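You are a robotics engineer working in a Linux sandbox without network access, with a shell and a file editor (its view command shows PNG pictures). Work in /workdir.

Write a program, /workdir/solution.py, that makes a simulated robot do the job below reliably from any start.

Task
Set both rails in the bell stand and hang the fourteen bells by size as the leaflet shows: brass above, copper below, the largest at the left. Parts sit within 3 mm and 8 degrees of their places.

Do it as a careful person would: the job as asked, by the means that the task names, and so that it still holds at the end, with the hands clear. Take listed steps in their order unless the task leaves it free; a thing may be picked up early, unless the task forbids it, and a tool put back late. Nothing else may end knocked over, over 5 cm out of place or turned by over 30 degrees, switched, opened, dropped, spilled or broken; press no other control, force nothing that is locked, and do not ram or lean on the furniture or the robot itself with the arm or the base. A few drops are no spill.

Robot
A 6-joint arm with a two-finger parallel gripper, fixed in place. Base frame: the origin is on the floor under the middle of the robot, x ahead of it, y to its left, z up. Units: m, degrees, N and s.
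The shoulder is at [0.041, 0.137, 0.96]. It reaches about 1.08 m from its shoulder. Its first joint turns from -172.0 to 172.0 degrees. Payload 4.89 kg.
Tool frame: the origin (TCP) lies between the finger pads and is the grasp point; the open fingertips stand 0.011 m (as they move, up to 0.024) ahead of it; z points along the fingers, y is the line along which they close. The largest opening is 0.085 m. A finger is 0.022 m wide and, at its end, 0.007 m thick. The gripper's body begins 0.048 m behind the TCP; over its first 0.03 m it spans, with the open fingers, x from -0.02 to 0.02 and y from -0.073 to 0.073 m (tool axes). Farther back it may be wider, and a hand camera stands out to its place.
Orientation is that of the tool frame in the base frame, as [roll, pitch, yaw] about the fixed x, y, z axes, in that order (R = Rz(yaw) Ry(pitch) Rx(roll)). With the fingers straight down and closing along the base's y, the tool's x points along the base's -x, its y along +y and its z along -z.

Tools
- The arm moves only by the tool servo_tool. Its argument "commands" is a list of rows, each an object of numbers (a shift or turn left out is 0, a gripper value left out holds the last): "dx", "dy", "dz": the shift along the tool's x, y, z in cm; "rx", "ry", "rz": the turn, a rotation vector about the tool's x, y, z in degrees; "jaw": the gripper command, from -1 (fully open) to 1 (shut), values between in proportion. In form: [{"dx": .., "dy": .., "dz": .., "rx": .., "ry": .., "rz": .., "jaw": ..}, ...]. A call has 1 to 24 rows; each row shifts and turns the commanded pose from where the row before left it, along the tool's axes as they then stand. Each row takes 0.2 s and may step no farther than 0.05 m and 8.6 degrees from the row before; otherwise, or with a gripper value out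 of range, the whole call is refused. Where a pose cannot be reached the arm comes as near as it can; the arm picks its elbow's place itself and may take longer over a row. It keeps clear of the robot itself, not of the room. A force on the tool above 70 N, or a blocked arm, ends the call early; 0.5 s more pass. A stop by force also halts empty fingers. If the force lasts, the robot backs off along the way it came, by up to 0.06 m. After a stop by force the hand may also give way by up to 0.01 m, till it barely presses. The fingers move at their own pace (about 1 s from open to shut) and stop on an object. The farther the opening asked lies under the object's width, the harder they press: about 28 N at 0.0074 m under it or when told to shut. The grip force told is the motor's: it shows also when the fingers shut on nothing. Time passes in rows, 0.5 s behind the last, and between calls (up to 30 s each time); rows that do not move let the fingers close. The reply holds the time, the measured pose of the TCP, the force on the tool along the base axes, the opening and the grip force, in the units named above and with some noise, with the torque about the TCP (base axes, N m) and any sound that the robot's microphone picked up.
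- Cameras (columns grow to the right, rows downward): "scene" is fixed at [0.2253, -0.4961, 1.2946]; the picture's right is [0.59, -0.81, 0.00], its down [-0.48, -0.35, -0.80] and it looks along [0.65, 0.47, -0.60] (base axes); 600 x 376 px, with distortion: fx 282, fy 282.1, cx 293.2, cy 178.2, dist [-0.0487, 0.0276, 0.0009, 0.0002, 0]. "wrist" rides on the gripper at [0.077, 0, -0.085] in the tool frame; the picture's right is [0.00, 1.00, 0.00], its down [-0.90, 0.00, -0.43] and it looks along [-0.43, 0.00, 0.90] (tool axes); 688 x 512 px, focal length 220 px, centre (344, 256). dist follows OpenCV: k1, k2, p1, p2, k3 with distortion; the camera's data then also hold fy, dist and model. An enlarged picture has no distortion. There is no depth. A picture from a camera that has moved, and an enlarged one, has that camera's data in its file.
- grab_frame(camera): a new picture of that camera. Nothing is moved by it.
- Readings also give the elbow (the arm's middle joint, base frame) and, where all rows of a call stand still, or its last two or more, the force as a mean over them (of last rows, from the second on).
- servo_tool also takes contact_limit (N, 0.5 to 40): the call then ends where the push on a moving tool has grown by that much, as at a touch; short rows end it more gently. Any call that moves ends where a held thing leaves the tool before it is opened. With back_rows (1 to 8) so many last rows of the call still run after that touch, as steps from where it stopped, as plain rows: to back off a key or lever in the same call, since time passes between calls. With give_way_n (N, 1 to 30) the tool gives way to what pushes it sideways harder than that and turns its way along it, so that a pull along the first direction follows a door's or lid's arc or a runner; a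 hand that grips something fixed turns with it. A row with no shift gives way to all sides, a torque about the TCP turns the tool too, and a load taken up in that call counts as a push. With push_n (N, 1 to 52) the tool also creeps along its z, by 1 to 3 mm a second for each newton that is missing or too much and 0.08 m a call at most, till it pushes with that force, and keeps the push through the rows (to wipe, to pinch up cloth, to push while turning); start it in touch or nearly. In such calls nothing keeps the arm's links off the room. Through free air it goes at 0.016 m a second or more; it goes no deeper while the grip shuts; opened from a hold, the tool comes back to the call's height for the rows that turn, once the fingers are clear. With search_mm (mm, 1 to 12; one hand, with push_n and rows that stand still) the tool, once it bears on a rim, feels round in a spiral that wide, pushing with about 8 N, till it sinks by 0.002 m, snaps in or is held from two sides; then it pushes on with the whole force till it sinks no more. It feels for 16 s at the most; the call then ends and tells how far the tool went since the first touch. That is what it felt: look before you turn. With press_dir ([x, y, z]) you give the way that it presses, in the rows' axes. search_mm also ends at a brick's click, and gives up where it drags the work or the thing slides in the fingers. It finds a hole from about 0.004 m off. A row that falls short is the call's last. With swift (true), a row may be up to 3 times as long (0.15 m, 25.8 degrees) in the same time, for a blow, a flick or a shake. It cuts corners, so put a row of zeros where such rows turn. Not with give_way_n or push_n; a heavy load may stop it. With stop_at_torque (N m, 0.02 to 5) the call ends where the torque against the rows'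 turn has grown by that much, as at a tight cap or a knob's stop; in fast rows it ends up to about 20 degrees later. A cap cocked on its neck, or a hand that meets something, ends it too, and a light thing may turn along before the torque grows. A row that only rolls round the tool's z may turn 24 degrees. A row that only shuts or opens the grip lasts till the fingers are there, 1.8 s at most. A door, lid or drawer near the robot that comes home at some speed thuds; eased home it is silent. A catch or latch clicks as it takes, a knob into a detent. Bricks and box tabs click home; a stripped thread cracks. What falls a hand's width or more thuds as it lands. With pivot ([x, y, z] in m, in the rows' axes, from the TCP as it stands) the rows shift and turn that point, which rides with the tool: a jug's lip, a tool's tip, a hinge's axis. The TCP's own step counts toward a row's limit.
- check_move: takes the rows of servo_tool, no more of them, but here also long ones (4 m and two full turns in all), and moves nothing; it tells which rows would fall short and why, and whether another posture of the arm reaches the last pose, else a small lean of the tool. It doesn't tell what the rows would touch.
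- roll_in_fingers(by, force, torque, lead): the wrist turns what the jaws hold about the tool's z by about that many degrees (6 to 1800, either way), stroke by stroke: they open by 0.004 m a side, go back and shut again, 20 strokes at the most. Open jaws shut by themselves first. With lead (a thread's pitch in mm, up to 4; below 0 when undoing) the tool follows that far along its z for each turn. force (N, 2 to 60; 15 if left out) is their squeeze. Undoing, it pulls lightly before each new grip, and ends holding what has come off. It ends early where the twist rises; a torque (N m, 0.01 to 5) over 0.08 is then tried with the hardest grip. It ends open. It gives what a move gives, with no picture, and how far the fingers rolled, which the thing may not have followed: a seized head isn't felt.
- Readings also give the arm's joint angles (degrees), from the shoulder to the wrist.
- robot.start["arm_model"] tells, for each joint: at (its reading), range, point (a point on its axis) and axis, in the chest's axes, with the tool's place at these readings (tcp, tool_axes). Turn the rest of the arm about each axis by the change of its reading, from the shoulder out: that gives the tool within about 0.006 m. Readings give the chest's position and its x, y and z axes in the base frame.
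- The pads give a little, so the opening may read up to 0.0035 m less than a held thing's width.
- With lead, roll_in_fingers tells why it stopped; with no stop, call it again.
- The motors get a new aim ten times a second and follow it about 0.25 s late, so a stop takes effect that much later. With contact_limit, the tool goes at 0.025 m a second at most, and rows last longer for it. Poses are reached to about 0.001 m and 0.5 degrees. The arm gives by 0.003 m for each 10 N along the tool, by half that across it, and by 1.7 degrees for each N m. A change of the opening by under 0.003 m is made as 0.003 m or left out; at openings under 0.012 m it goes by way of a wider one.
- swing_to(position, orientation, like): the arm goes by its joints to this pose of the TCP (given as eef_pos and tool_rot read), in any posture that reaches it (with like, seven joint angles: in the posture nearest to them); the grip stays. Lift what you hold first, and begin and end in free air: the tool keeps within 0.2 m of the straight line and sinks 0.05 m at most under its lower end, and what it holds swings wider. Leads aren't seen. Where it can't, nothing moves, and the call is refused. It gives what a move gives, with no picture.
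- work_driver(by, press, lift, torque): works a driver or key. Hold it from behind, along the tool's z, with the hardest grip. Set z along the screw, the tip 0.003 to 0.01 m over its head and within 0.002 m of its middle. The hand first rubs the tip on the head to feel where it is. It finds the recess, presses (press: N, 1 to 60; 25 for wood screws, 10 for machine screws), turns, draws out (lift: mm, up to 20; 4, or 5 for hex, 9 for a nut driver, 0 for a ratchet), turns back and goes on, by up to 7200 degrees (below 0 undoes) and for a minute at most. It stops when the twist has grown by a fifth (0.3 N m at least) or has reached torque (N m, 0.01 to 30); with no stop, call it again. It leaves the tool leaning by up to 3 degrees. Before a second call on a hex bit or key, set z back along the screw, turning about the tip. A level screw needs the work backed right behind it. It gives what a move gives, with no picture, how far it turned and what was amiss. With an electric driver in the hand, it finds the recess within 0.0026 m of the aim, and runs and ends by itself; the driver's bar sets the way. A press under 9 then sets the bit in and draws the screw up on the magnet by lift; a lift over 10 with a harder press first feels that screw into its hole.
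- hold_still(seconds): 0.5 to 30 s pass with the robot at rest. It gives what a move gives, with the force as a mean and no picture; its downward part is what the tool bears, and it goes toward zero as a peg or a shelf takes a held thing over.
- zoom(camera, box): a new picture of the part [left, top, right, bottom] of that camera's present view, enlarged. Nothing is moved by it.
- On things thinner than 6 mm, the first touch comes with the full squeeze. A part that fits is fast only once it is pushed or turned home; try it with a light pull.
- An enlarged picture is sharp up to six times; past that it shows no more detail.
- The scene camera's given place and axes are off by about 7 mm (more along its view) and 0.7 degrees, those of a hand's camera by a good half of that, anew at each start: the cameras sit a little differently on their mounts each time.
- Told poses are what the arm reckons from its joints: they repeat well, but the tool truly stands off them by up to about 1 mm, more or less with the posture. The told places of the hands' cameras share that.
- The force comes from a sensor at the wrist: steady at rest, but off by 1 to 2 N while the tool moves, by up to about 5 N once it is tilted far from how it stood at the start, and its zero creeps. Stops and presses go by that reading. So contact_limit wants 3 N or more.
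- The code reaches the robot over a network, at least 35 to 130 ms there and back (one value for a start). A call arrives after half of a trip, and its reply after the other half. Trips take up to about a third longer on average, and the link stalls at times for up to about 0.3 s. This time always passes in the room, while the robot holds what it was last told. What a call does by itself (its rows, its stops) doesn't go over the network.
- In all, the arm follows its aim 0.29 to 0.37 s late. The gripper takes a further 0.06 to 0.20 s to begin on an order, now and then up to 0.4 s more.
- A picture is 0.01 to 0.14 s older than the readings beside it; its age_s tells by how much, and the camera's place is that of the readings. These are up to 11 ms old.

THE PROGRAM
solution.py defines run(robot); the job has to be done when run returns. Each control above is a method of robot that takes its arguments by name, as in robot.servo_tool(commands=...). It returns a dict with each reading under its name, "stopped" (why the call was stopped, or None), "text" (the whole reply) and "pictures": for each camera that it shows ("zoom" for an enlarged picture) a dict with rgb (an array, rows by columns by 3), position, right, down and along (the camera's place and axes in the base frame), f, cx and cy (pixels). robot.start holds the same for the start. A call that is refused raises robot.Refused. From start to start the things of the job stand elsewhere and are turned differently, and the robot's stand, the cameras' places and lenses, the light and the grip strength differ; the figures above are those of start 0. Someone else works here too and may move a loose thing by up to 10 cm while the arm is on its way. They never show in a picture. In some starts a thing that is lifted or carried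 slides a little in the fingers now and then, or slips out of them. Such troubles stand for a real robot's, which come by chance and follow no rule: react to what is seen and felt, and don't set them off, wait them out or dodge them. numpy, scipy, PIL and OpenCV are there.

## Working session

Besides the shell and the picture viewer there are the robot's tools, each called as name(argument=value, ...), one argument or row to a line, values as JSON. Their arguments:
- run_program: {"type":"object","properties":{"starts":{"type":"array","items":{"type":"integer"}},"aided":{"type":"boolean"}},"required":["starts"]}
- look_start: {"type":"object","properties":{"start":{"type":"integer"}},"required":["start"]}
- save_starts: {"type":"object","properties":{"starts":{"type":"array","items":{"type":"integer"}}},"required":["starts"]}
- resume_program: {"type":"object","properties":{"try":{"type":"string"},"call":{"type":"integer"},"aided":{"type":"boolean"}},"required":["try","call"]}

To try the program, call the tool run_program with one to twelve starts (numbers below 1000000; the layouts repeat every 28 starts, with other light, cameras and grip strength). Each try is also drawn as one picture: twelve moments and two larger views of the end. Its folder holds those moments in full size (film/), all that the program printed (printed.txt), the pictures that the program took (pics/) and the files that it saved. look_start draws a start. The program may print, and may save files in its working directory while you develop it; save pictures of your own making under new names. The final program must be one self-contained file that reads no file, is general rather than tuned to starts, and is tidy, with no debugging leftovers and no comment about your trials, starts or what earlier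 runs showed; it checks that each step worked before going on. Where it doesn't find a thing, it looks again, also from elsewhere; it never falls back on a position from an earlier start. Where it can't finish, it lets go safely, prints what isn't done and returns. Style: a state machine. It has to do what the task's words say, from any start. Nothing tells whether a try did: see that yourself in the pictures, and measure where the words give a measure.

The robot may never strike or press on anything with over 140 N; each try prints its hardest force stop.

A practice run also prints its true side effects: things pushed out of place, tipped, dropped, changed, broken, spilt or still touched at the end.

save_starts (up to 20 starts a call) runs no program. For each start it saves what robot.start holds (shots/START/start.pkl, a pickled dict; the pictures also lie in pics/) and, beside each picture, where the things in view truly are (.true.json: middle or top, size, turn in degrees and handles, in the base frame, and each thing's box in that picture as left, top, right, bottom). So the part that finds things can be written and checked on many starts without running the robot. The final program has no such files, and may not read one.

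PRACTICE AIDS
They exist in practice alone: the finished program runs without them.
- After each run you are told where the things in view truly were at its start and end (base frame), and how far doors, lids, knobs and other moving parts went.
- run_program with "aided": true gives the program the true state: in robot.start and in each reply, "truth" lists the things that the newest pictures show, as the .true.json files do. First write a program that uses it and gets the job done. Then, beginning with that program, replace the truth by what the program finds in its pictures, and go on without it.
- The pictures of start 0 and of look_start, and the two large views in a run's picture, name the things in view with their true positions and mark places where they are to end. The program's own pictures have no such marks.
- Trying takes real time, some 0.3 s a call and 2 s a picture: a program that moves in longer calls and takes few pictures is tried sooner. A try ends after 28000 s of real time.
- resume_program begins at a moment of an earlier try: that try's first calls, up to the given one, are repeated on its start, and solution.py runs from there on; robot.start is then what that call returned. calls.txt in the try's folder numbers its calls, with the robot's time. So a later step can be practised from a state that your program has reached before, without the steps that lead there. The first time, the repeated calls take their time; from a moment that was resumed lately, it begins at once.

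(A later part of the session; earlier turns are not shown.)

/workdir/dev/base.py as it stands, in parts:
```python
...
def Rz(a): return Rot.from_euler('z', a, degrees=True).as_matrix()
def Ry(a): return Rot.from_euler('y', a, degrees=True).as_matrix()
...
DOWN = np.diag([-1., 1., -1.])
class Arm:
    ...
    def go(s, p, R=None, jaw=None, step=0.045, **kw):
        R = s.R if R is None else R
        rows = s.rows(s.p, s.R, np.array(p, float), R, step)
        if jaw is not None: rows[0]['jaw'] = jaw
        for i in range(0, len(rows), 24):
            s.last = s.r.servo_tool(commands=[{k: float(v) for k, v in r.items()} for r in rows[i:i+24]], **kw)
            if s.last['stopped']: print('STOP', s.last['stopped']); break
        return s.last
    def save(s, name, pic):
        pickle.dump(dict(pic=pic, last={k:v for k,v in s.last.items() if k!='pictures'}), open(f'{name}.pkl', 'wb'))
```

run_program(
  starts=[0],
  aided=true,
)

```text
start 0: the program ran to its end; ended at 24 s after 27 calls; force stops 0; side effects: none; picture: runs/004_start0/film.png
truly, at the start (base frame, m): bell stand middle [0.735, 0.04, 0.845], turned -90.0 degrees; hook rail middle [0.505, 0.039, 0.769], turned -88.0 degrees; hook rail middle [0.565, 0.041, 0.769], turned -88.0 degrees; brass cone bell middle [0.6, 0.459, 0.779], turned 66.0 degrees; brass cone bell middle [0.551, 0.336, 0.778], turned 46.0 degrees; brass cone bell middle [0.744, 0.46, 0.776], turned -99.0 degrees; brass cone bell middle [0.637, 0.33, 0.774], turned -163.0 degrees; brass cone bell middle [0.681, 0.395, 0.772], turned -96.0 degrees; brass cone bell middle [0.73, 0.335, 0.77], turned -96.0 degrees; brass cone bell middle [0.534, 0.434, 0.768], turned 93.0 degrees; copper cow bell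 middle [0.735, -0.367, 0.779], turned -90.0 degrees; copper cow bell middle [0.559, -0.265, 0.777], turned -98.0 degrees; copper cow bell middle [0.639, -0.283, 0.775], turned -87.0 degrees; copper cow bell middle [0.693, -0.306, 0.773], turned -62.0 degrees; copper cow bell middle [0.746, -0.275, 0.771], turned -76.0 degrees; copper cow bell middle [0.54, -0.357, 0.769], turned -90.0 degrees
truly, at the end (base frame, m): bell stand middle [0.735, 0.04, 0.845], turned -90.0 degrees; hook rail middle [0.505, 0.039, 0.769], turned -88.0 degrees; hook rail middle [0.565, 0.041, 0.769], turned -88.0 degrees; brass cone bell middle [0.6, 0.459, 0.779], turned 66.0 degrees; brass cone bell middle [0.551, 0.336, 0.778], turned 46.0 degrees; brass cone bell middle [0.744, 0.46, 0.776], turned -99.0 degrees; brass cone bell middle [0.637, 0.33, 0.774], turned -163.0 degrees; brass cone bell middle [0.681, 0.395, 0.772], turned -96.0 degrees; brass cone bell middle [0.73, 0.335, 0.77], turned -96.0 degrees; brass cone bell middle [0.534, 0.434, 0.768], turned 93.0 degrees; copper cow bell middle [0.735, -0.367, 0.779], turned -90.0 degrees; copper cow bell middle [0.559, -0.265, 0.777], turned -98.0 degrees; copper cow bell middle [0.639, -0.283, 0.775], turned -87.0 degrees; copper cow bell middle [0.693, -0.306, 0.773], turned -62.0 degrees; copper cow bell middle [0.746, -0.275, 0.771], turned -76.0 degrees; copper cow bell middle [0.54, -0.357, 0.769], turned -90.0 degrees
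[0.746, 0.796]}, {'name': 'copper cow bell', 'centre': [0.54, -0.357, 0.769], 'size': [0.027, 0.019, 0.046], 'yaw': -90.0, 'tilt': 0, 'foot_top_z': [0.746, 0.792]}]
[{'name': 'bell stand', 'centre': [0.735, 0.04, 0.845], 'size': [0.44, 0.144, 0.211], 'yaw': -90.0, 'tilt': 0, 'foot_top_z': [0.74, 0.951]}, {'name': 'hook rail', 'centre': [0.505, 0.039, 0.769], 'size': [0.41, 0.051, 0.022], 'yaw': -88.0, 'tilt': 0, 'foot_top_z': [0.758, 0.78]}, {'name': 'hook rail', 'centre': [0.565, 0.041, 0.769], 'size': [0.41, 0.051, 0.022], 'yaw': -88.0, 'tilt': 0, 'foot_top_z': [0.758, 0.78]}, {'name': 'brass cone bell', 'centre': [0.6, 0.459, 0.779], 'size': [0.048, 0.05, 0.067], 'yaw': 66.0, 'tilt': 0, 'foot_top_z': [0.746, 0.813]}, {'name': 'brass cone bell', 'centre': [0.551, 0.336, 0.778], 'size': [0.044, 0.046, 0.063], 'yaw': 46.0, 'tilt': 0, 'foot_top_z': [0.746, 0.809]}, {'name': 'brass cone bell', 'centre': [0.744, 0.46, 0.776], 'size': [0.04, 0.042, 0.059], 'yaw': -99.0, 'tilt': 0, 'foot_top_z': [0.746, 0.805]}, {'name': 'brass cone bell', 'centre': [0.637, 0.33, 0.774], 'size': [0.036, 0.038, 0.056], 'yaw': -163.0, 'tilt': 0, 'foot_top_z': [0.746, 0.802]}, {'name': 'brass cone bell', 'centre': [0.681, 0.395, 0.772], 'size': [0.032, 0.034, 0.052], 'yaw': -96.0, 'tilt': 0, 'foot_top_z': [0.746, 0.798]}, {'name': 'brass cone bell', 'centre': [0.73, 0.335, 0.77], 'size': [0.028, 0.03, 0.048], 'yaw': -96.0, 'tilt': 0, 'foot_top_z': [0.746, 0.794]}, {'name': 'brass cone bell', 'centre': [0.534, 0.434, 0.768], 'size': [0.024, 0.026, 0.044], 'yaw': 93.0, 'tilt': 0, 'foot_top_z': [0.746, 0.79]}, {'name': 'copper cow bell', 'centre': [0.735, -0.367, 0.779], 'size': [0.047, 0.033, 0.065], 'yaw': -90.0, 'tilt': 0, 'foot_top_z': [0.746, 0.811]}, {'name': 'copper cow bell', 'centre': [0.559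, -0.265, 0.777], 'size': [0.043, 0.031, 0.061], 'yaw': -98.0, 'tilt': 0, 'foot_top_z': [0.746, 0.807]}, {'name': 'copper cow bell', 'centre': [0.639, -0.283, 0.775], 'size': [0.039, 0.028, 0.057], 'yaw': -87.0, 'tilt': 0, 'foot_top_z': [0.746, 0.803]}, {'name': 'copper cow bell', 'centre': [0.693, -0.306, 0.773], 'size': [0.035, 0.025, 0.054], 'yaw': -62.0, 'tilt': 0, 'foot_top_z': [0.746, 0.8]}, {'name': 'copper cow bell', 'centre': [0.746, -0.275, 0.771], 'size': [0.031, 0.022, 0.05], 'yaw': -76.0, 'tilt': 0, 'foot_top_z': [0.746, 0.796]}, {'name': 'copper cow bell', 'centre': [0.54, -0.357, 0.769], 'size': [0.027, 0.019, 0.046], 'yaw': -90.0, 'tilt': 0, 'foot_top_z': [0.746, 0.792]}]
```

```bash
cd /workdir; ls runs/004_start0 runs/004_start0/pics runs/004_start0/film; cut -c1-400 runs/004_start0/printed.txt | head -70; cat runs/004_start0/calls.txt | cut -c1-200
```

```text
runs/004_start0:
calls.txt
film
film.png
pics
printed.txt
solution.py

runs/004_start0/film:
00_0s.png
01_0s.png
02_7s.png
03_7s.png
04_7s.png
05_13s.png
06_13s.png
07_19s.png
08_19s.png
09_19s.png
10_24s.png
11_24s.png

runs/004_start0/pics:
000_scene.json
000_scene.png
000_wrist.json
000_wrist.png
001_zoom.json
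001_zoom.png
002_zoom.json
002_zoom.png
004_wrist.json
004_wrist.png
006_wrist.json
006_wrist.png
007_zoom.json
007_zoom.png
011_wrist.json
011_wrist.png
012_zoom.json
012_zoom.png
013_zoom.json
013_zoom.png
014_zoom.json
014_zoom.png
016_wrist.json
016_wrist.png
019_wrist.json
019_wrist.png
020_zoom.json
020_zoom.png
023_wrist.json
023_wrist.png
024_zoom.json
024_zoom.png
029_wrist.json
029_wrist.png
030_zoom.json
030_zoom.png
['Refused', 'start']
3.68 times; it has an f, cx and cy of its own
{'position': array([ 0.2253, -0.4961,  1.2946]), 'right': array([ 0.5866, -0.8099,  0.    ]), 'down': array([-0.4822, -0.3493, -0.8034]), 'along': array([ 0.6506,  0.4713, -0.5954]), 'f': 1037.9, 'cx': 443.4, 'cy': 517.5, 'age_s': 0.022, 'rgb': (377, 600, 3)}
time: 2.2
eef_pos: [0.6203, 0.0397, 1.0498]
tool_rot: [179.9, -0.1, 180.0]
force: [-0.2, -0.1, 0.2]
ft_torque: [0.0, -0.03, 0.0]
gripper_width: 0.0853
grip_force: 0.0
joint angles: [-9.8, 8.6, 0.0, 94.3, 102.9, 90.0, -9.8]
elbow: [0.1239, -0.0041, 1.3801]
joints allow a turn about the tool's z of: [180.0, -160.0]
chest position: [-0.0, -0.0001, 0.9599]
chest axes: [[1.0, -0.0001, 0.0], [0.0001, 1.0, 0.0], [0.0, 0.0, 1.0]] dict_keys([])
taken
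time: 4.5
eef_pos: [0.7487, 0.2802, 1.0507]
tool_rot: [-179.8, 9.9, 179.8]
force: [-1.0, -0.4, -0.2]
ft_torque: [0.04, -0.17, 0.02]
gripper_width: 0.0853
grip_force: 0.0
joint angles: [12.5, 29.1, 0.0, 69.5, 108.2, 92.4, 12.5]
elbow: [0.2599, 0.0518, 1.3311]
joints allow a turn about the tool's z of: [160.0, -180.0]
chest position: [-0.0001, 0.0, 0.9599]
chest axes: [[1.0, 0.0001, 0.0], [-0.0001, 1.0, 0.0], [0.0, 0.0, 1.0]]
1.97 times; it has an f, cx and cy of its own
{'position': array([0.6591, 0.2807, 1.1212]), 'right': array([ 0.0038,  1.    , -0.0025]), 'down': array([ 0.8149, -0.0016,  0.5796]), 'along': array([ 0.5796, -0.0043, -0.8149]), 'f': 432.5, 'cx': 342.0, 'cy': 307.2, 'age_s': 0.025, 'rgb': (512, 688, 3)}
time: 6.9
eef_pos: [0.5519, 0.0392, 1.0485]
tool_rot: [179.9, 30.4, -179.6]
force: [-2.7, 0.3, -0.4]
ft_torque: [-0.07, -0.36, 0.0]
gripper_width: 0.0853
grip_force: 0.0
joint angles: [-15.2, -13.0, 0.0, 128.1, 144.6, 82.1, -13.5]
elbow: [-0.031, 0.032, 1.374]
joints allow a turn about the tool's z of: [180.0, -160.0]
chest position: [-0.0001, 0.0, 0.9599]
chest axes: [[1.0, 0.0, 0.0], [0.0, 1.0, 0.0], [0.0, 0.0, 1.0]]
time: 8.3
eef_pos: [0.5788, 0.0398, 0.9204]
tool_rot: [-179.9, 39.6, 179.9]
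force: [-3.3, -0.5, -0.1]
ft_torque: [0.01, -0.38, 0.09]
gripper_width: 0.0853
grip_force: 0.0
joint angles: [-15.1, 8.3, 0.0, 140.7, 187.7, 80.6, -11.6]
elbow: [0.121, -0.0091, 1.3808]
joints allow a turn about the tool's z of: [180.0, -160.0]
chest position: [-0.0001, 0.0, 0.9599]
chest axes: [[1.0, 0.0, 0.0], [0.0, 1.0, 0.0], [0.0, 0.0, 1.0]]
{'position': array([0.4663, 0.04  , 0.9369]), 'right': array([ 4.3e-03,  1.0e+00, -8.0e-04]), 'down': array([ 0.4204, -0.001 ,  0.9074]), 'along': array([ 0.9074, -0.0042, -0.4204]), 'f': 219.6, 'cx': 344.0, 'cy': 256.0, 'age_s': 0.031, 'rgb': (512, 688, 3)}
time: 10.5
eef_pos: [0.5506, 0.0402, 0.8588]
tool_rot: [179.9, 0.5, -180.0]
force: [0.1, -0.2, 0.3]
ft_torque: [0.02, 0.0, 0.0]
gripper_width: 0.0853
grip_force: 0.1
joint angles: [-11.2, 12.5, 0.0, 122.0, 134.9, 89.8, -11.2]
elbow: [0.1522, -0.0108, 1.3749]
joints allow a turn about the tool's z of: [180.0, -160.0]
chest position: [-0.0001, 0.0, 0.9599]
chest axes: [[1.0, 0.0, 0.0], [0.0, 1.0, 0.0], [0.0, 0.0, 1.0]]
time: 13.1
eef_pos: [0.5506, 0.1992, 0.8303]
tool_rot: [179.8, -0.1, 179.9]
1 0.1 s zoom
2 0.2 s zoom
3 2.2 s servo_tool
4 2.3 s grab_frame
5 4.5 s servo_tool
6 4.6 s grab_frame
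7 4.7 s zoom
8 6.9 s servo_tool
9 8.3 s servo_tool
10 8.4 s grab_frame
11 8.5 s zoom
12 8.6 s zoom
13 8.7 s zoom
14 10.5 s servo_tool
15 10.6 s grab_frame
16 13.1 s servo_tool
17 13.2 s grab_frame
18 13.3 s zoom
19 15.5 s servo_tool
20 17.3 s servo_tool
21 17.4 s grab_frame
22 17.5 s zoom
23 19.3 s servo_tool
24 22.4 s servo_tool
25 23.8 s servo_tool
26 23.9 s grab_frame
27 24.0 s zoom
```

View /workdir/runs/004_start0/film.png

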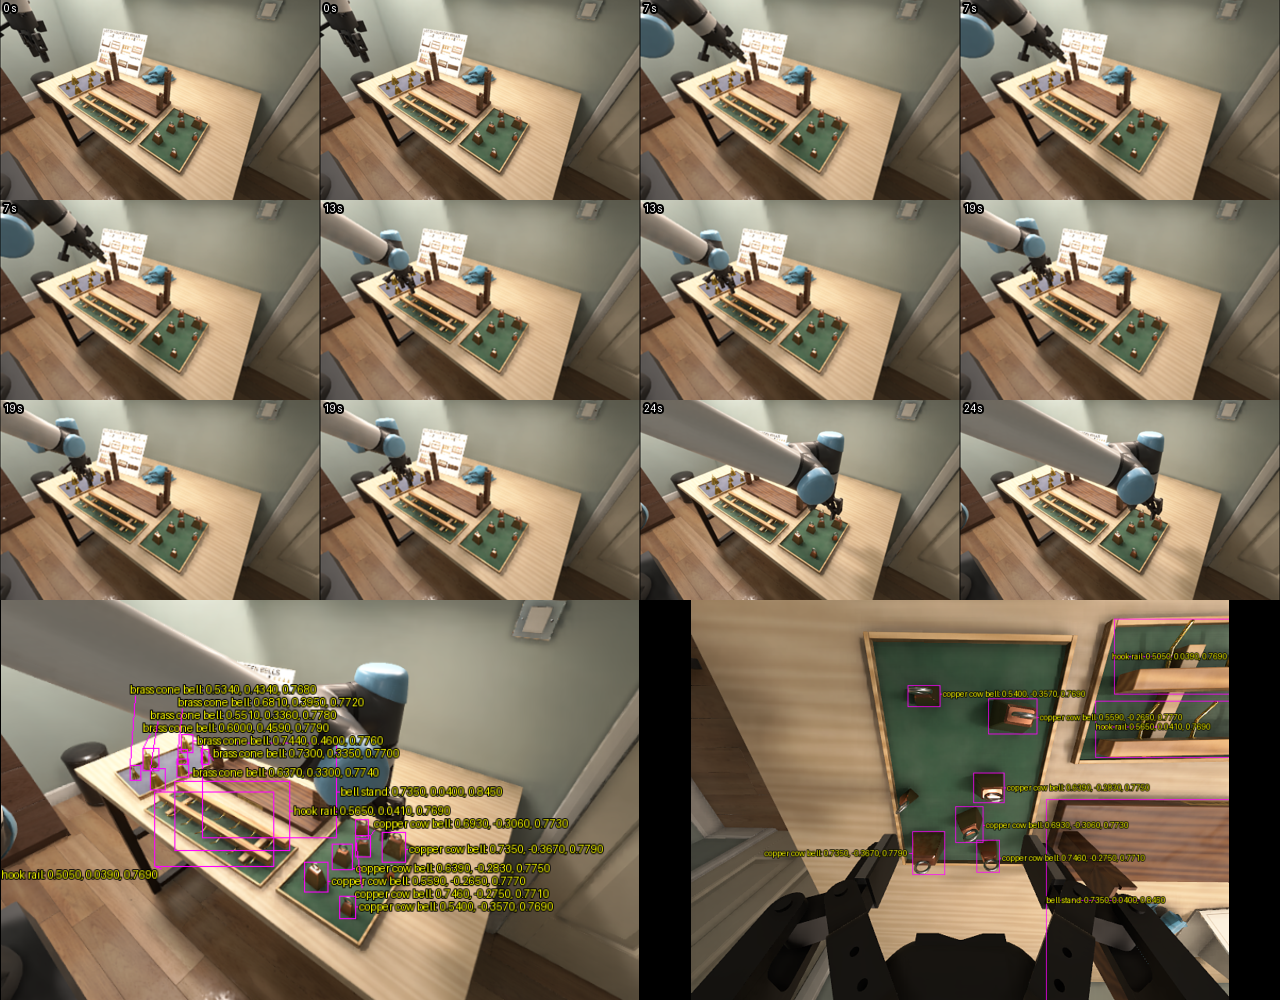

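```bash
cd /workdir && cat > dev/mont.py <<'E'
import sys, cv2, numpy as np
def mont(files, out, cols=2, rot=False, scale=1.0):
    ims=[cv2.imread(f) if isinstance(f,str) else f for f in files]
    if rot: ims=[cv2.rotate(i,cv2.ROTATE_180) for i in ims]
    if scale!=1: ims=[cv2.resize(i,None,fx=scale,fy=scale,interpolation=cv2.INTER_AREA if scale<1 else cv2.INTER_CUBIC) for i in ims]
    h=max(i.shape[0] for i in ims); w=max(i.shape[1] for i in ims)
    rows=(len(ims)+cols-1)//cols
    M=np.zeros((rows*h,cols*w,3),np.uint8)
    for k,i in enumerate(ims):
        M[k//cols*h:k//cols*h+i.shape[0],k%cols*w:k%cols*w+i.shape[1]]=i
    cv2.imwrite(out,M)
if __name__=='__main__':
    a=sys.argv[1:]
    rot='-r' in a; a=[x for x in a if x!='-r']
    cols=2; scale=1
    for x in list(a):
        if x.startswith('-c'): cols=int(x[2:]); a.remove(x)
        if x.startswith('-s'): scale=float(x[2:]); a.remove(x)
    mont(a[1:],a[0],cols,rot,scale)
E
P=runs/004_start0/pics; python3 dev/mont.py -r /tmp/m1.png $P/007_zoom.png $P/011_wrist.png $P/013_zoom.png $P/014_zoom.png;  python3 dev/mont.py -r /tmp/m2.png $P/016_wrist.png $P/020_zoom.png $P/024_zoom.png $P/030_zoom.png
```

```text
(no output)
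```

View /tmp/m1.png

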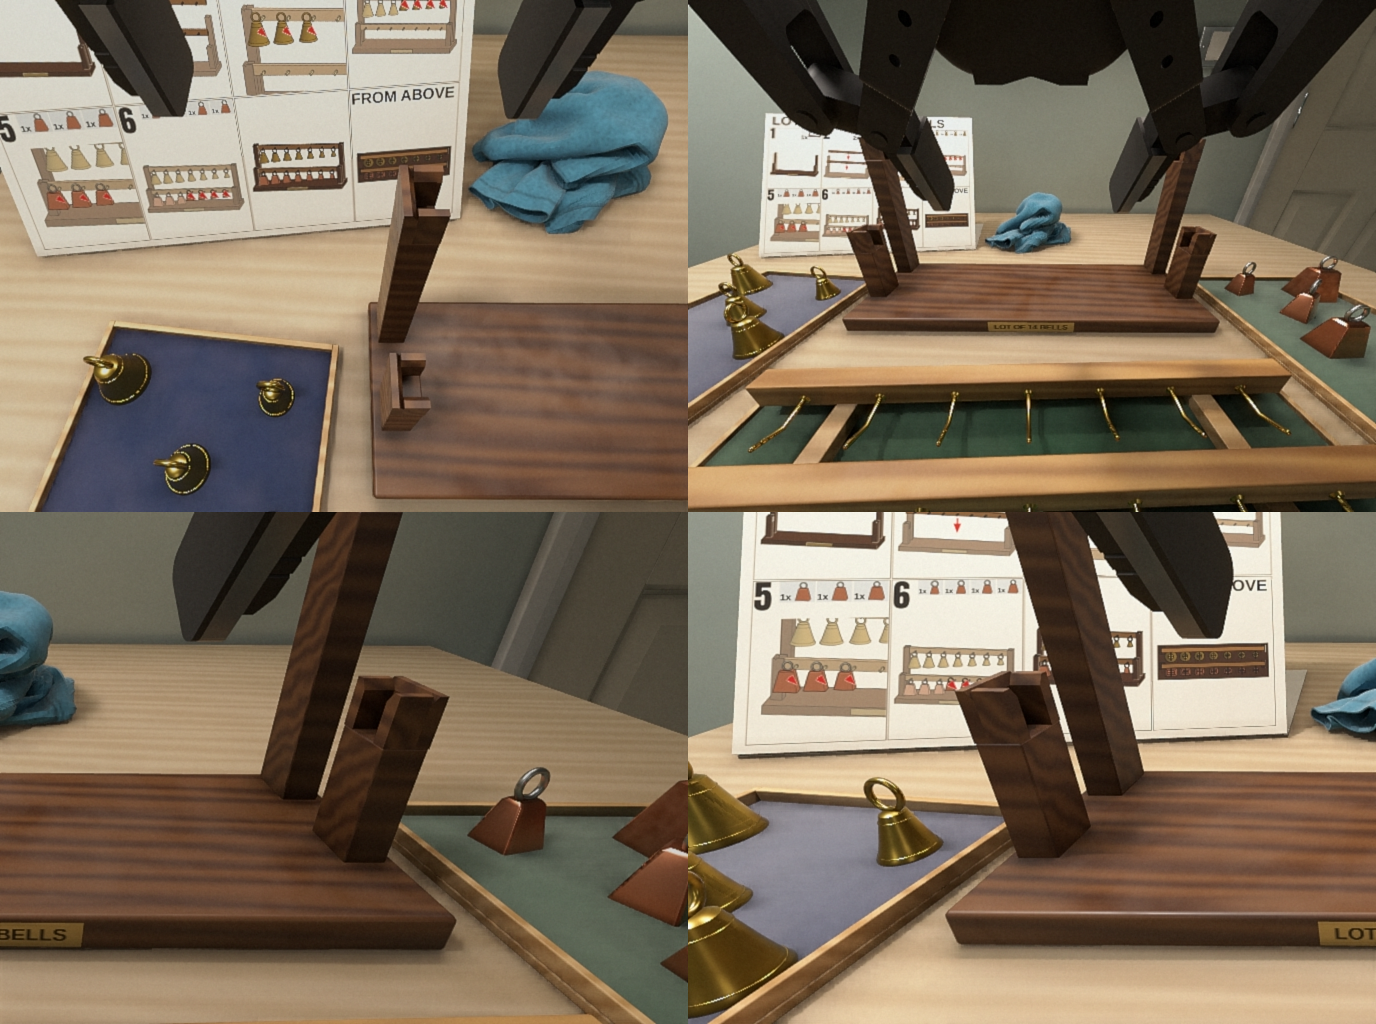

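View /tmp/m2.png

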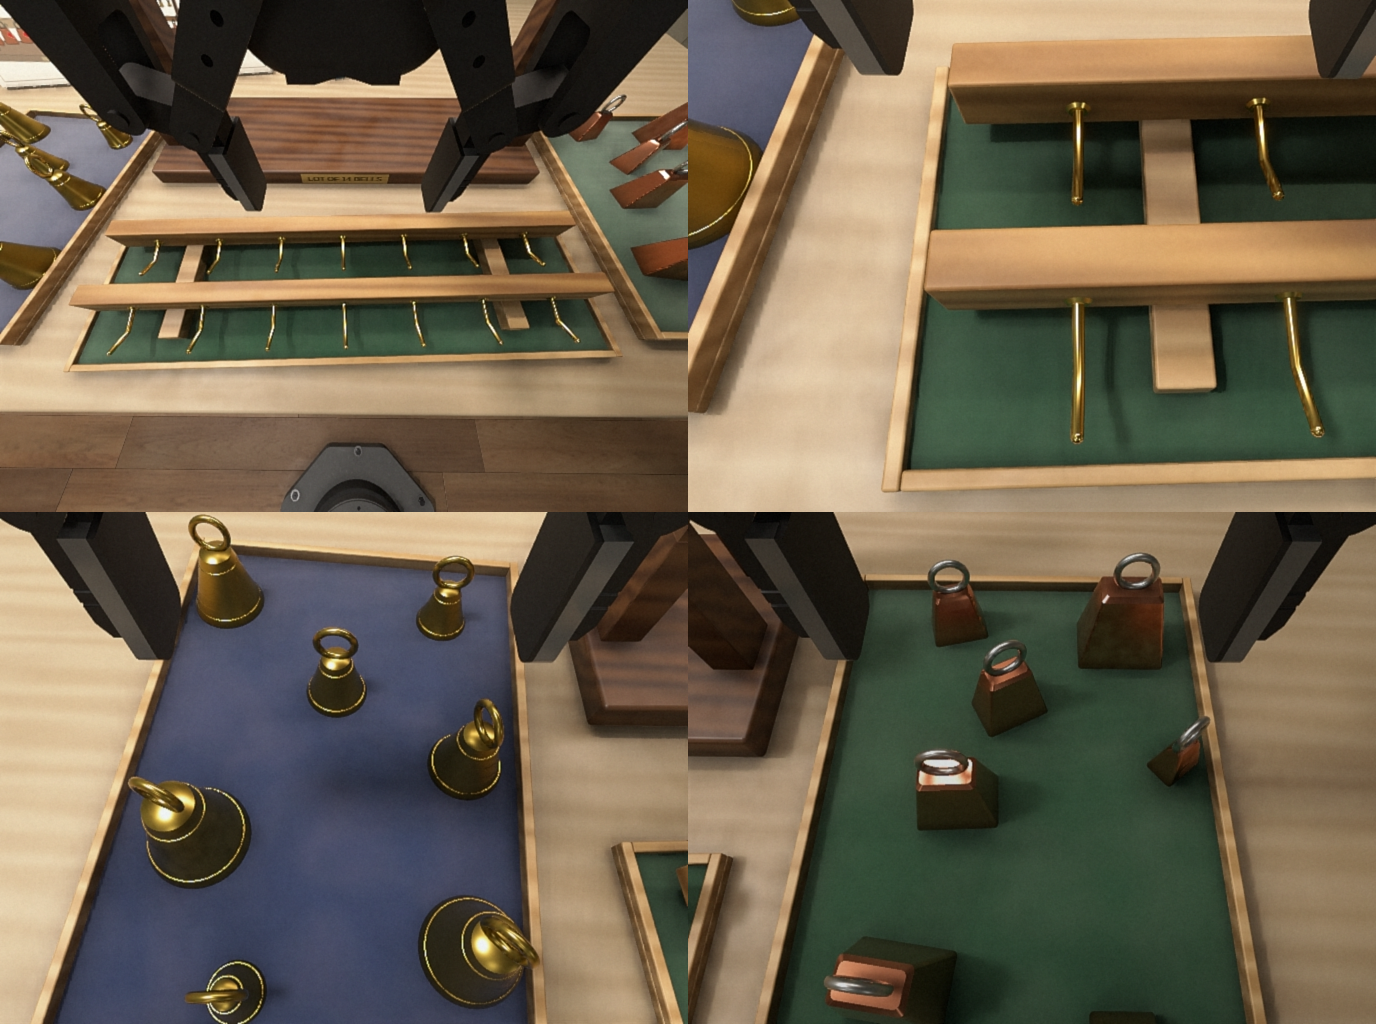

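```bash
cd /workdir && python3 - <<'E'
import sys; sys.path.insert(0,'dev')
from mont import mont
import cv2, json, numpy as np
ims=[]
for s in range(28):
    im=cv2.imread(f'shots/{s}/pics/000_scene.png')
    b=np.array([t['box'] for t in json.load(open(f'shots/{s}/pics/000_scene.true.json'))['things']])
    l,t,r,bt=max(0,b[:,0].min()-15),max(0,b[:,1].min()-10),b[:,2].max()+15,b[:,3].max()+15
    c=cv2.resize(im[t:bt,l:r],(380,280),interpolation=cv2.INTER_CUBIC)
    cv2.putText(c,str(s),(5,20),0,0.7,(0,0,255),2)
    ims.append(c)
mont(ims[:16],'/tmp/m1.png',4); mont(ims[16:],'/tmp/m2.png',4)
E
python3 -c "
import cv2,scipy,numpy;print(cv2.__version__,scipy.__version__,numpy.__version__)"; pip list 2>/dev/null; which gcc g++ cc
```

```text
4.12.0 1.16.1 2.3.5Traceback (most recent call last):
  File "<stdin>", line 7, in <module>
KeyError: 'box'
which: no gcc in (/usr/local/sbin:/usr/local/bin:/usr/sbin:/usr/bin:/sbin:/bin)
which: no g++ in (/usr/local/sbin:/usr/local/bin:/usr/sbin:/usr/bin:/sbin:/bin)
which: no cc in (/usr/local/sbin:/usr/local/bin:/usr/sbin:/usr/bin:/sbin:/bin)
```

View /tmp/m1.png

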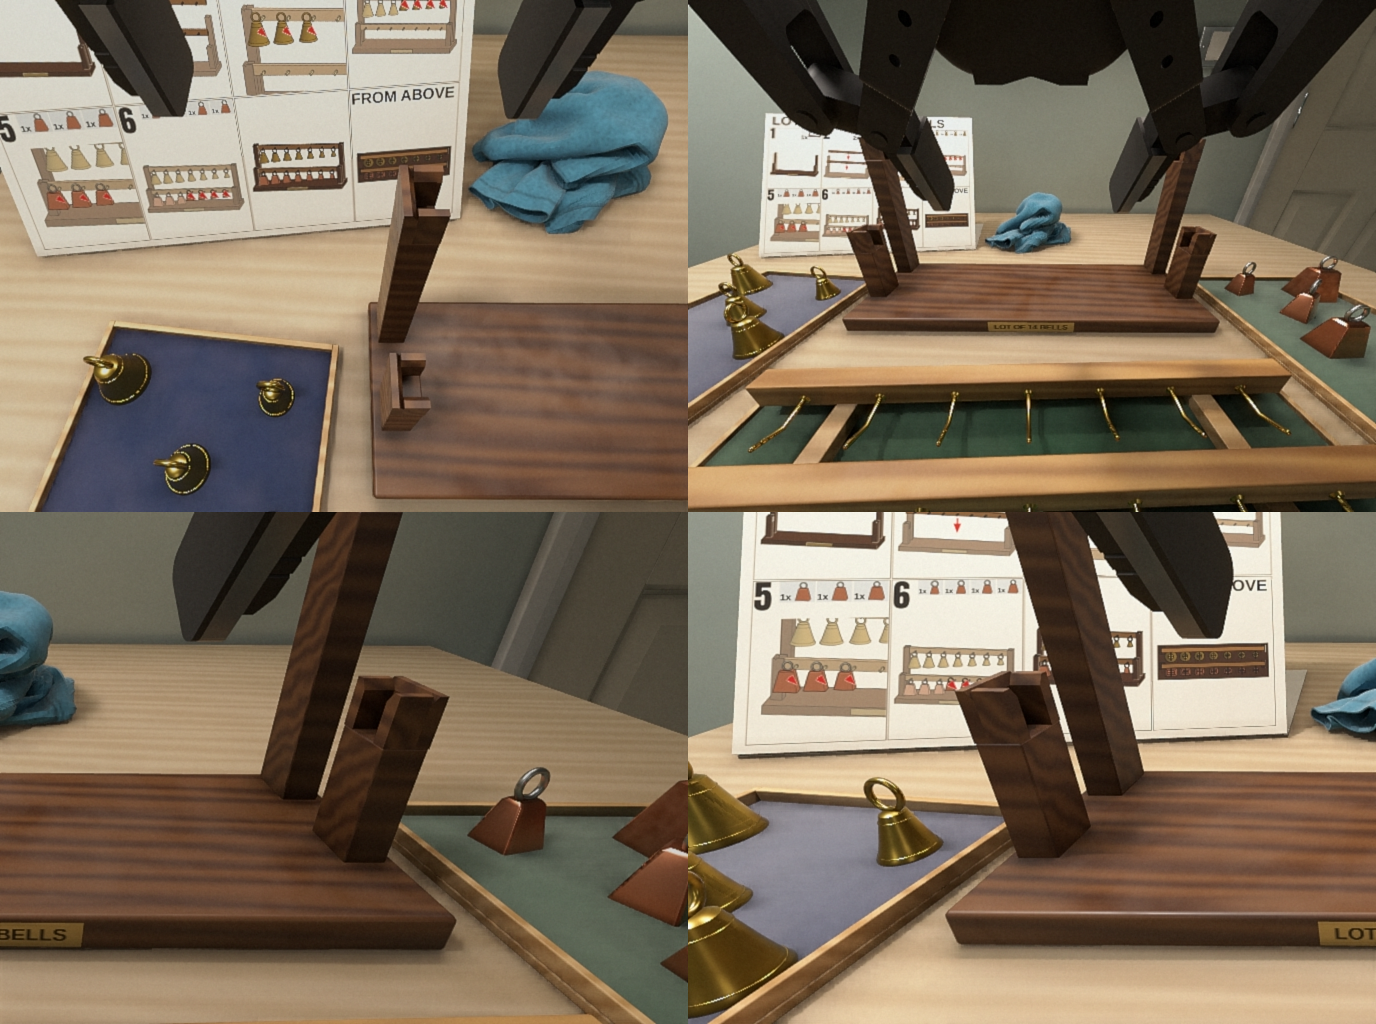

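View /tmp/m2.png

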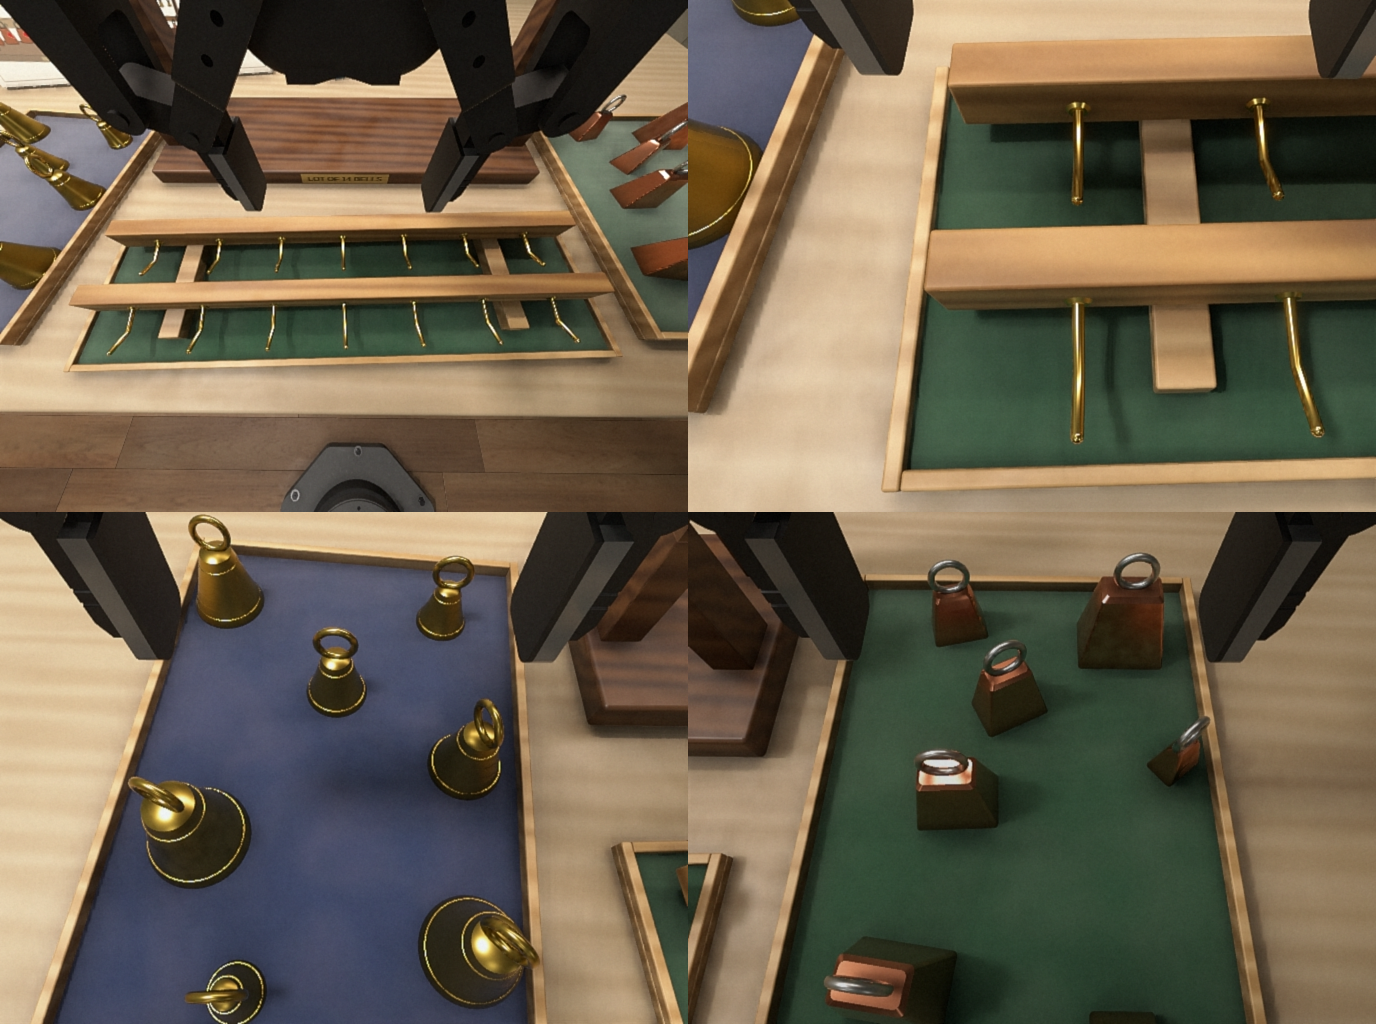

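```bash
cd /workdir && python3 - <<'E'
import sys; sys.path.insert(0,'dev')
from mont import mont
import cv2, json, numpy as np
ims=[]
for s in range(28):
    im=cv2.imread(f'shots/{s}/pics/000_scene.png')
    th=json.load(open(f'shots/{s}/pics/000_scene.true.json'))['things']
    for t in th:
        if 'box' not in t: print(s,t)
    b=np.array([t['box'] for t in th if 'box' in t])
    l,t,r,bt=max(0,b[:,0].min()-15),max(0,b[:,1].min()-10),b[:,2].max()+15,b[:,3].max()+15
    c=cv2.resize(im[t:bt,l:r],(280,210),interpolation=cv2.INTER_CUBIC)
    cv2.putText(c,str(s),(5,20),0,0.7,(0,0,255),2)
    ims.append(c)
mont(ims,'/tmp/m3.png',6)
E
```

```text
25 {'name': 'brass cone bell', 'centre': [0.762, 0.422, 0.768], 'size': [0.024, 0.026, 0.044], 'yaw': 41.0, 'tilt': 0, 'foot_top_z': [0.746, 0.79]}
```

View /tmp/m3.png

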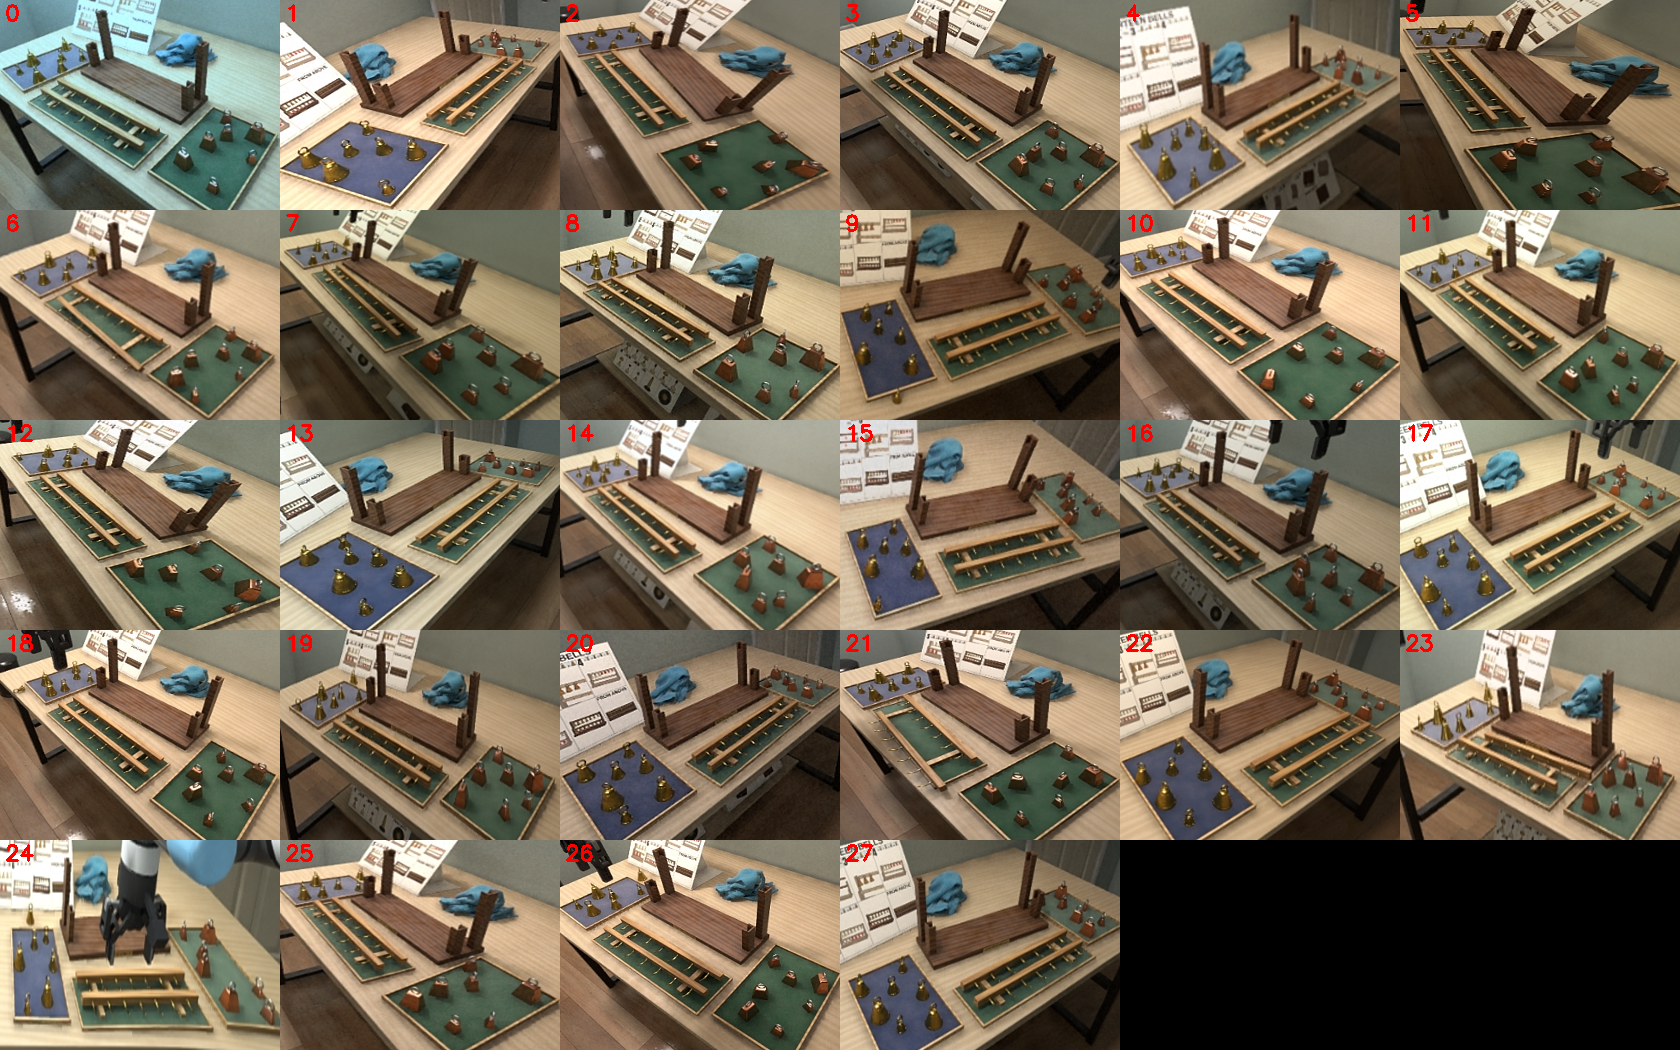

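```bash
cd /workdir && cat > dev/truth.py <<'E'
import json,os,numpy as np
def truth(s):
    s=s if os.path.exists(f'/workdir/shots/{s}') else s%28
    th={}
    for c in('scene','wrist'):
        for t in json.load(open(f'/workdir/shots/{s}/pics/000_{c}.true.json'))['things']:
            th[(t['name'],tuple(t['centre']))]=t
    return list(th.values())
E
python3 - <<'E'
import sys; sys.path.insert(0,'/workdir/dev')
from truth import *
for s in range(28):
    th=truth(s)
    for t in th:
        if t['tilt']!=0 or ('bell' in t['name'] and 'stand' not in t['name'] and t['foot_top_z'][0]!=0.746) or (t['name']=='hook rail' and t['foot_top_z'][0]!=0.758): print(s,{k:v for k,v in t.items() if k!='box'})
    b=[t for t in th if t['name'].endswith('bell')]
    d=min((np.hypot(*(np.array(a['centre'])-c['centre'])[:2]),a['size'][0],c['size'][0]) for a in b for c in b if a is not c)
    far=max(np.hypot(t['centre'][0]-0.06,t['centre'][1]) for t in b)
    print('   ',s,'closest',np.round(d,3),'far',round(far,3))
E
cat dev/base.py > solution.py; cat >> solution.py <<'E'
CAM=np.array([0.077,0,-0.085])
def pose_for(target, dist, tilt, yaw, off=15):
    """tool pose whose camera sees target at dist, `off` degrees above the picture's middle"""
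    R=Rz(yaw)@Ry(-tilt)@DOWN
    a=np.radians(25.5-off)
    d=R@np.array([-np.sin(a),0,np.cos(a)])
    return np.array(target)-d*dist-R@CAM, R
def run(robot):
    a = Arm(robot)
    k=[0]
    def shot(name, target=None, half=0.03, cam='wrist'):
        if target is None:
            r=robot.grab_frame(camera=cam); pic=r['pictures'][cam]
        else:
            if cam=='wrist':
                R=a.R; c=a.p+R@CAM
                A=np.array([[0,1,0],[-0.9025,0,-0.4307],[-0.4307,0,0.9025]])@R.T; f,cx,cy,W,H=219.6,344,256,688,512
            else:
                s=robot.start['pictures']['scene']; c=s['position']; A=np.array([s['right'],s['down'],s['along']]); f,cx,cy,W,H=s['f'],s['cx'],s['cy'],600,376
            q=A@(np.array(target)-c); u=cx+f*q[0]/q[2]; v=cy+f*q[1]/q[2]; h=f*half/q[2]
            box=[int(max(0,u-h*W/H)),int(max(0,v-h)),int(min(W,u+h*W/H)),int(min(H,v+h))]
            try: r=robot.zoom(camera=cam,box=box)
            except robot.Refused as e: print('refused',name,box,e); return
            pic=r['pictures']['zoom']; print(name,box,r['text'],pic['f'],pic['cx'],pic['cy'],pic['rgb'].shape, list(r.keys()))
        a.save(f'v{k[0]:02d}_{name}',pic); k[0]+=1
    def look(name,target,dist,tilt,yaw,half=None,off=15,full=True,jaw=None):
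        p,R=pose_for(target,dist,tilt,yaw,off)
        print(name,p.round(3))
        a.go(p,R,jaw=jaw)
        if full: shot(name)
        if half: shot(name+'_z',target,half)
    def up(z=1.03): a.go([*a.p[:2],max(z,a.p[2])])
    # leaflet
    a.go([0.55,0.3,1.05],DOWN)
    look('leaf',[0.93,0.30,0.84],0.3,45,0,0.13,off=22)
    shot('leaf1',[0.95,0.38,0.88],0.06); shot('leaf2',[0.95,0.24,0.88],0.06); shot('leaf3',[0.90,0.38,0.79],0.06); shot('leaf4',[0.91,0.24,0.79],0.06)
    up()
    # posts
    for side in (1,-1):
        lo=[0.73,0.04+side*0.2,0.83]; hi=[0.775,0.04+side*0.2,0.95]
        look('hi',hi,0.125,0,0,0.03,off=24); shot('lo',lo,0.03)
        look('hi',hi,0.14,20,side*70,0.03); shot('lo',lo,0.03)
        look('hi',hi,0.15,35,0,0.03); shot('lo',lo,0.03)
        up()
    # rails
    a.go([0.55,0.04,1.03],DOWN); shot('top')
    look('rail',[0.505,0.04,0.77],0.14,0,0,0.04,off=24)
    look('rail',[0.505,0.04,0.77],0.14,25,90,0.04); shot('rail_h',[0.50,0.15,0.77],0.03); shot('rail_h',[0.50,0.21,0.77],0.03)
    look('rail',[0.505,0.04,0.77],0.14,10,0,0.04)
    look('rail',[0.505,0.04,0.77],0.14,25,-90,0.04); shot('rail_h',[0.505,-0.07,0.77],0.03); shot('rail_h',[0.505,-0.13,0.77],0.03)
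    up(0.9)
    # gripper in front of the scene camera
    for yaw in (-54,36):
        a.go([0.5,-0.28,1.05],Rz(yaw)@DOWN,jaw=0.4); shot('grip',a.p+[0,0,0.06],0.1,'scene')
    a.go([0.5,-0.28,1.05],DOWN)
    for name,t in (('cop',[0.69,-0.31,0.77]),('brass',[0.63,0.39,0.77])):
        if name=='brass': a.go([0.55,-0.2,1.0],DOWN); a.go([0.55,0.39,1.0],DOWN)
        look(name,t,0.2,0,0,0.07,off=24)
        look(name,t,0.2,35,0,0.07)
        up(0.95)
        look(name,t,0.28,20,70 if name=='cop' else -70,0.08)
        up(1.0)
    a.go([0.5,0.3,0.9],DOWN)
    for jaw in (-1,-0.5,0,0.3,0.55,1):
        a.last=robot.servo_tool(commands=[dict(jaw=jaw)]); print(jaw,a.last['gripper_width'],a.last['grip_force'],a.last['time'])
        shot('jaw'); shot('jaw_z',a.p,0.045)
E
```

```text
    0 closest [0.059 0.035 0.039] far 0.824
    1 closest [0.057 0.031 0.035] far 0.842
    2 closest [0.064 0.039 0.043] far 0.898
    3 closest [0.064 0.039 0.043] far 0.862
    4 closest [0.061 0.028 0.032] far 0.983
    5 closest [0.07  0.039 0.043] far 0.971
6 {'name': 'hook rail', 'centre': [0.636, 0.007, 0.76], 'size': [0.41, 0.051, 0.022], 'yaw': -94.0, 'tilt': 24, 'foot_top_z': [0.735, 0.785]}
6 {'name': 'brass cone bell', 'centre': [0.962, 0.422, 0.77], 'size': [0.04, 0.042, 0.059], 'yaw': -169.0, 'tilt': 0, 'foot_top_z': [0.74, 0.799]}
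    6 closest [0.07  0.027 0.043] far 0.996
7 {'name': 'brass cone bell', 'centre': [0.822, 0.446, 0.77], 'size': [0.04, 0.042, 0.059], 'yaw': 179.0, 'tilt': 0, 'foot_top_z': [0.74, 0.799]}
    7 closest [0.051 0.028 0.032] far 0.883
    8 closest [0.066 0.036 0.044] far 0.857
9 {'name': 'brass cone bell', 'centre': [0.526, 0.315, 0.762], 'size': [0.024, 0.026, 0.044], 'yaw': 151.0, 'tilt': 0, 'foot_top_z': [0.74, 0.784]}
    9 closest [0.064 0.039 0.043] far 0.822
    10 closest [0.059 0.024 0.048] far 0.888
11 {'name': 'brass cone bell', 'centre': [0.875, 0.415, 0.77], 'size': [0.04, 0.042, 0.059], 'yaw': -98.0, 'tilt': 0, 'foot_top_z': [0.74, 0.799]}
    11 closest [0.06  0.039 0.043] far 0.915
    12 closest [0.064 0.028 0.036] far 0.925
    13 closest [0.059 0.039 0.043] far 0.813
    14 closest [0.062 0.036 0.044] far 0.819
    15 closest [0.061 0.035 0.039] far 0.951
    16 closest [0.059 0.027 0.043] far 0.84
    17 closest [0.059 0.028 0.032] far 0.88
18 {'name': 'brass cone bell', 'centre': [0.605, 0.356, 0.751], 'size': [0.024, 0.026, 0.044], 'yaw': 0.0, 'tilt': 93, 'foot_top_z': [0.738, 0.764]}
    18 closest [0.057 0.036 0.044] far 0.947
19 {'name': 'brass cone bell', 'centre': [0.857, 0.455, 0.77], 'size': [0.04, 0.042, 0.059], 'yaw': -152.0, 'tilt': 0, 'foot_top_z': [0.74, 0.799]}
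    19 closest [0.067 0.032 0.036] far 0.918
    20 closest [0.059 0.035 0.039] far 0.922
21 {'name': 'hook rail', 'centre': [0.525, -0.08, 0.759], 'size': [0.41, 0.051, 0.022], 'yaw': -95.0, 'tilt': 1, 'foot_top_z': [0.746, 0.772]}
    21 closest [0.062 0.039 0.043] far 0.86
    22 closest [0.073 0.024 0.048] far 0.915
23 {'name': 'hook rail', 'centre': [0.74, 0.04, 0.767], 'size': [0.41, 0.051, 0.022], 'yaw': -85.0, 'tilt': 1, 'foot_top_z': [0.754, 0.78]}
23 {'name': 'brass cone bell', 'centre': [0.973, 0.499, 0.77], 'size': [0.04, 0.042, 0.059], 'yaw': -116.0, 'tilt': 0, 'foot_top_z': [0.74, 0.799]}
    23 closest [0.056 0.036 0.044] far 1.04
24 {'name': 'brass cone bell', 'centre': [1.017, 0.351, 0.77], 'size': [0.04, 0.042, 0.059], 'yaw': 86.0, 'tilt': 0, 'foot_top_z': [0.74, 0.799]}
    24 closest [0.055 0.035 0.039] far 1.019
25 {'name': 'brass cone bell', 'centre': [1.004, 0.453, 0.77], 'size': [0.04, 0.042, 0.059], 'yaw': 31.0, 'tilt': 0, 'foot_top_z': [0.74, 0.799]}
    25 closest [0.062 0.036 0.044] far 1.047
26 {'name': 'brass cone bell', 'centre': [0.867, 0.343, 0.77], 'size': [0.04, 0.042, 0.059], 'yaw': -125.0, 'tilt': 0, 'foot_top_z': [0.74, 0.799]}
    26 closest [0.058 0.039 0.043] far 0.877
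    27 closest [0.065 0.024 0.048] far 0.848
```

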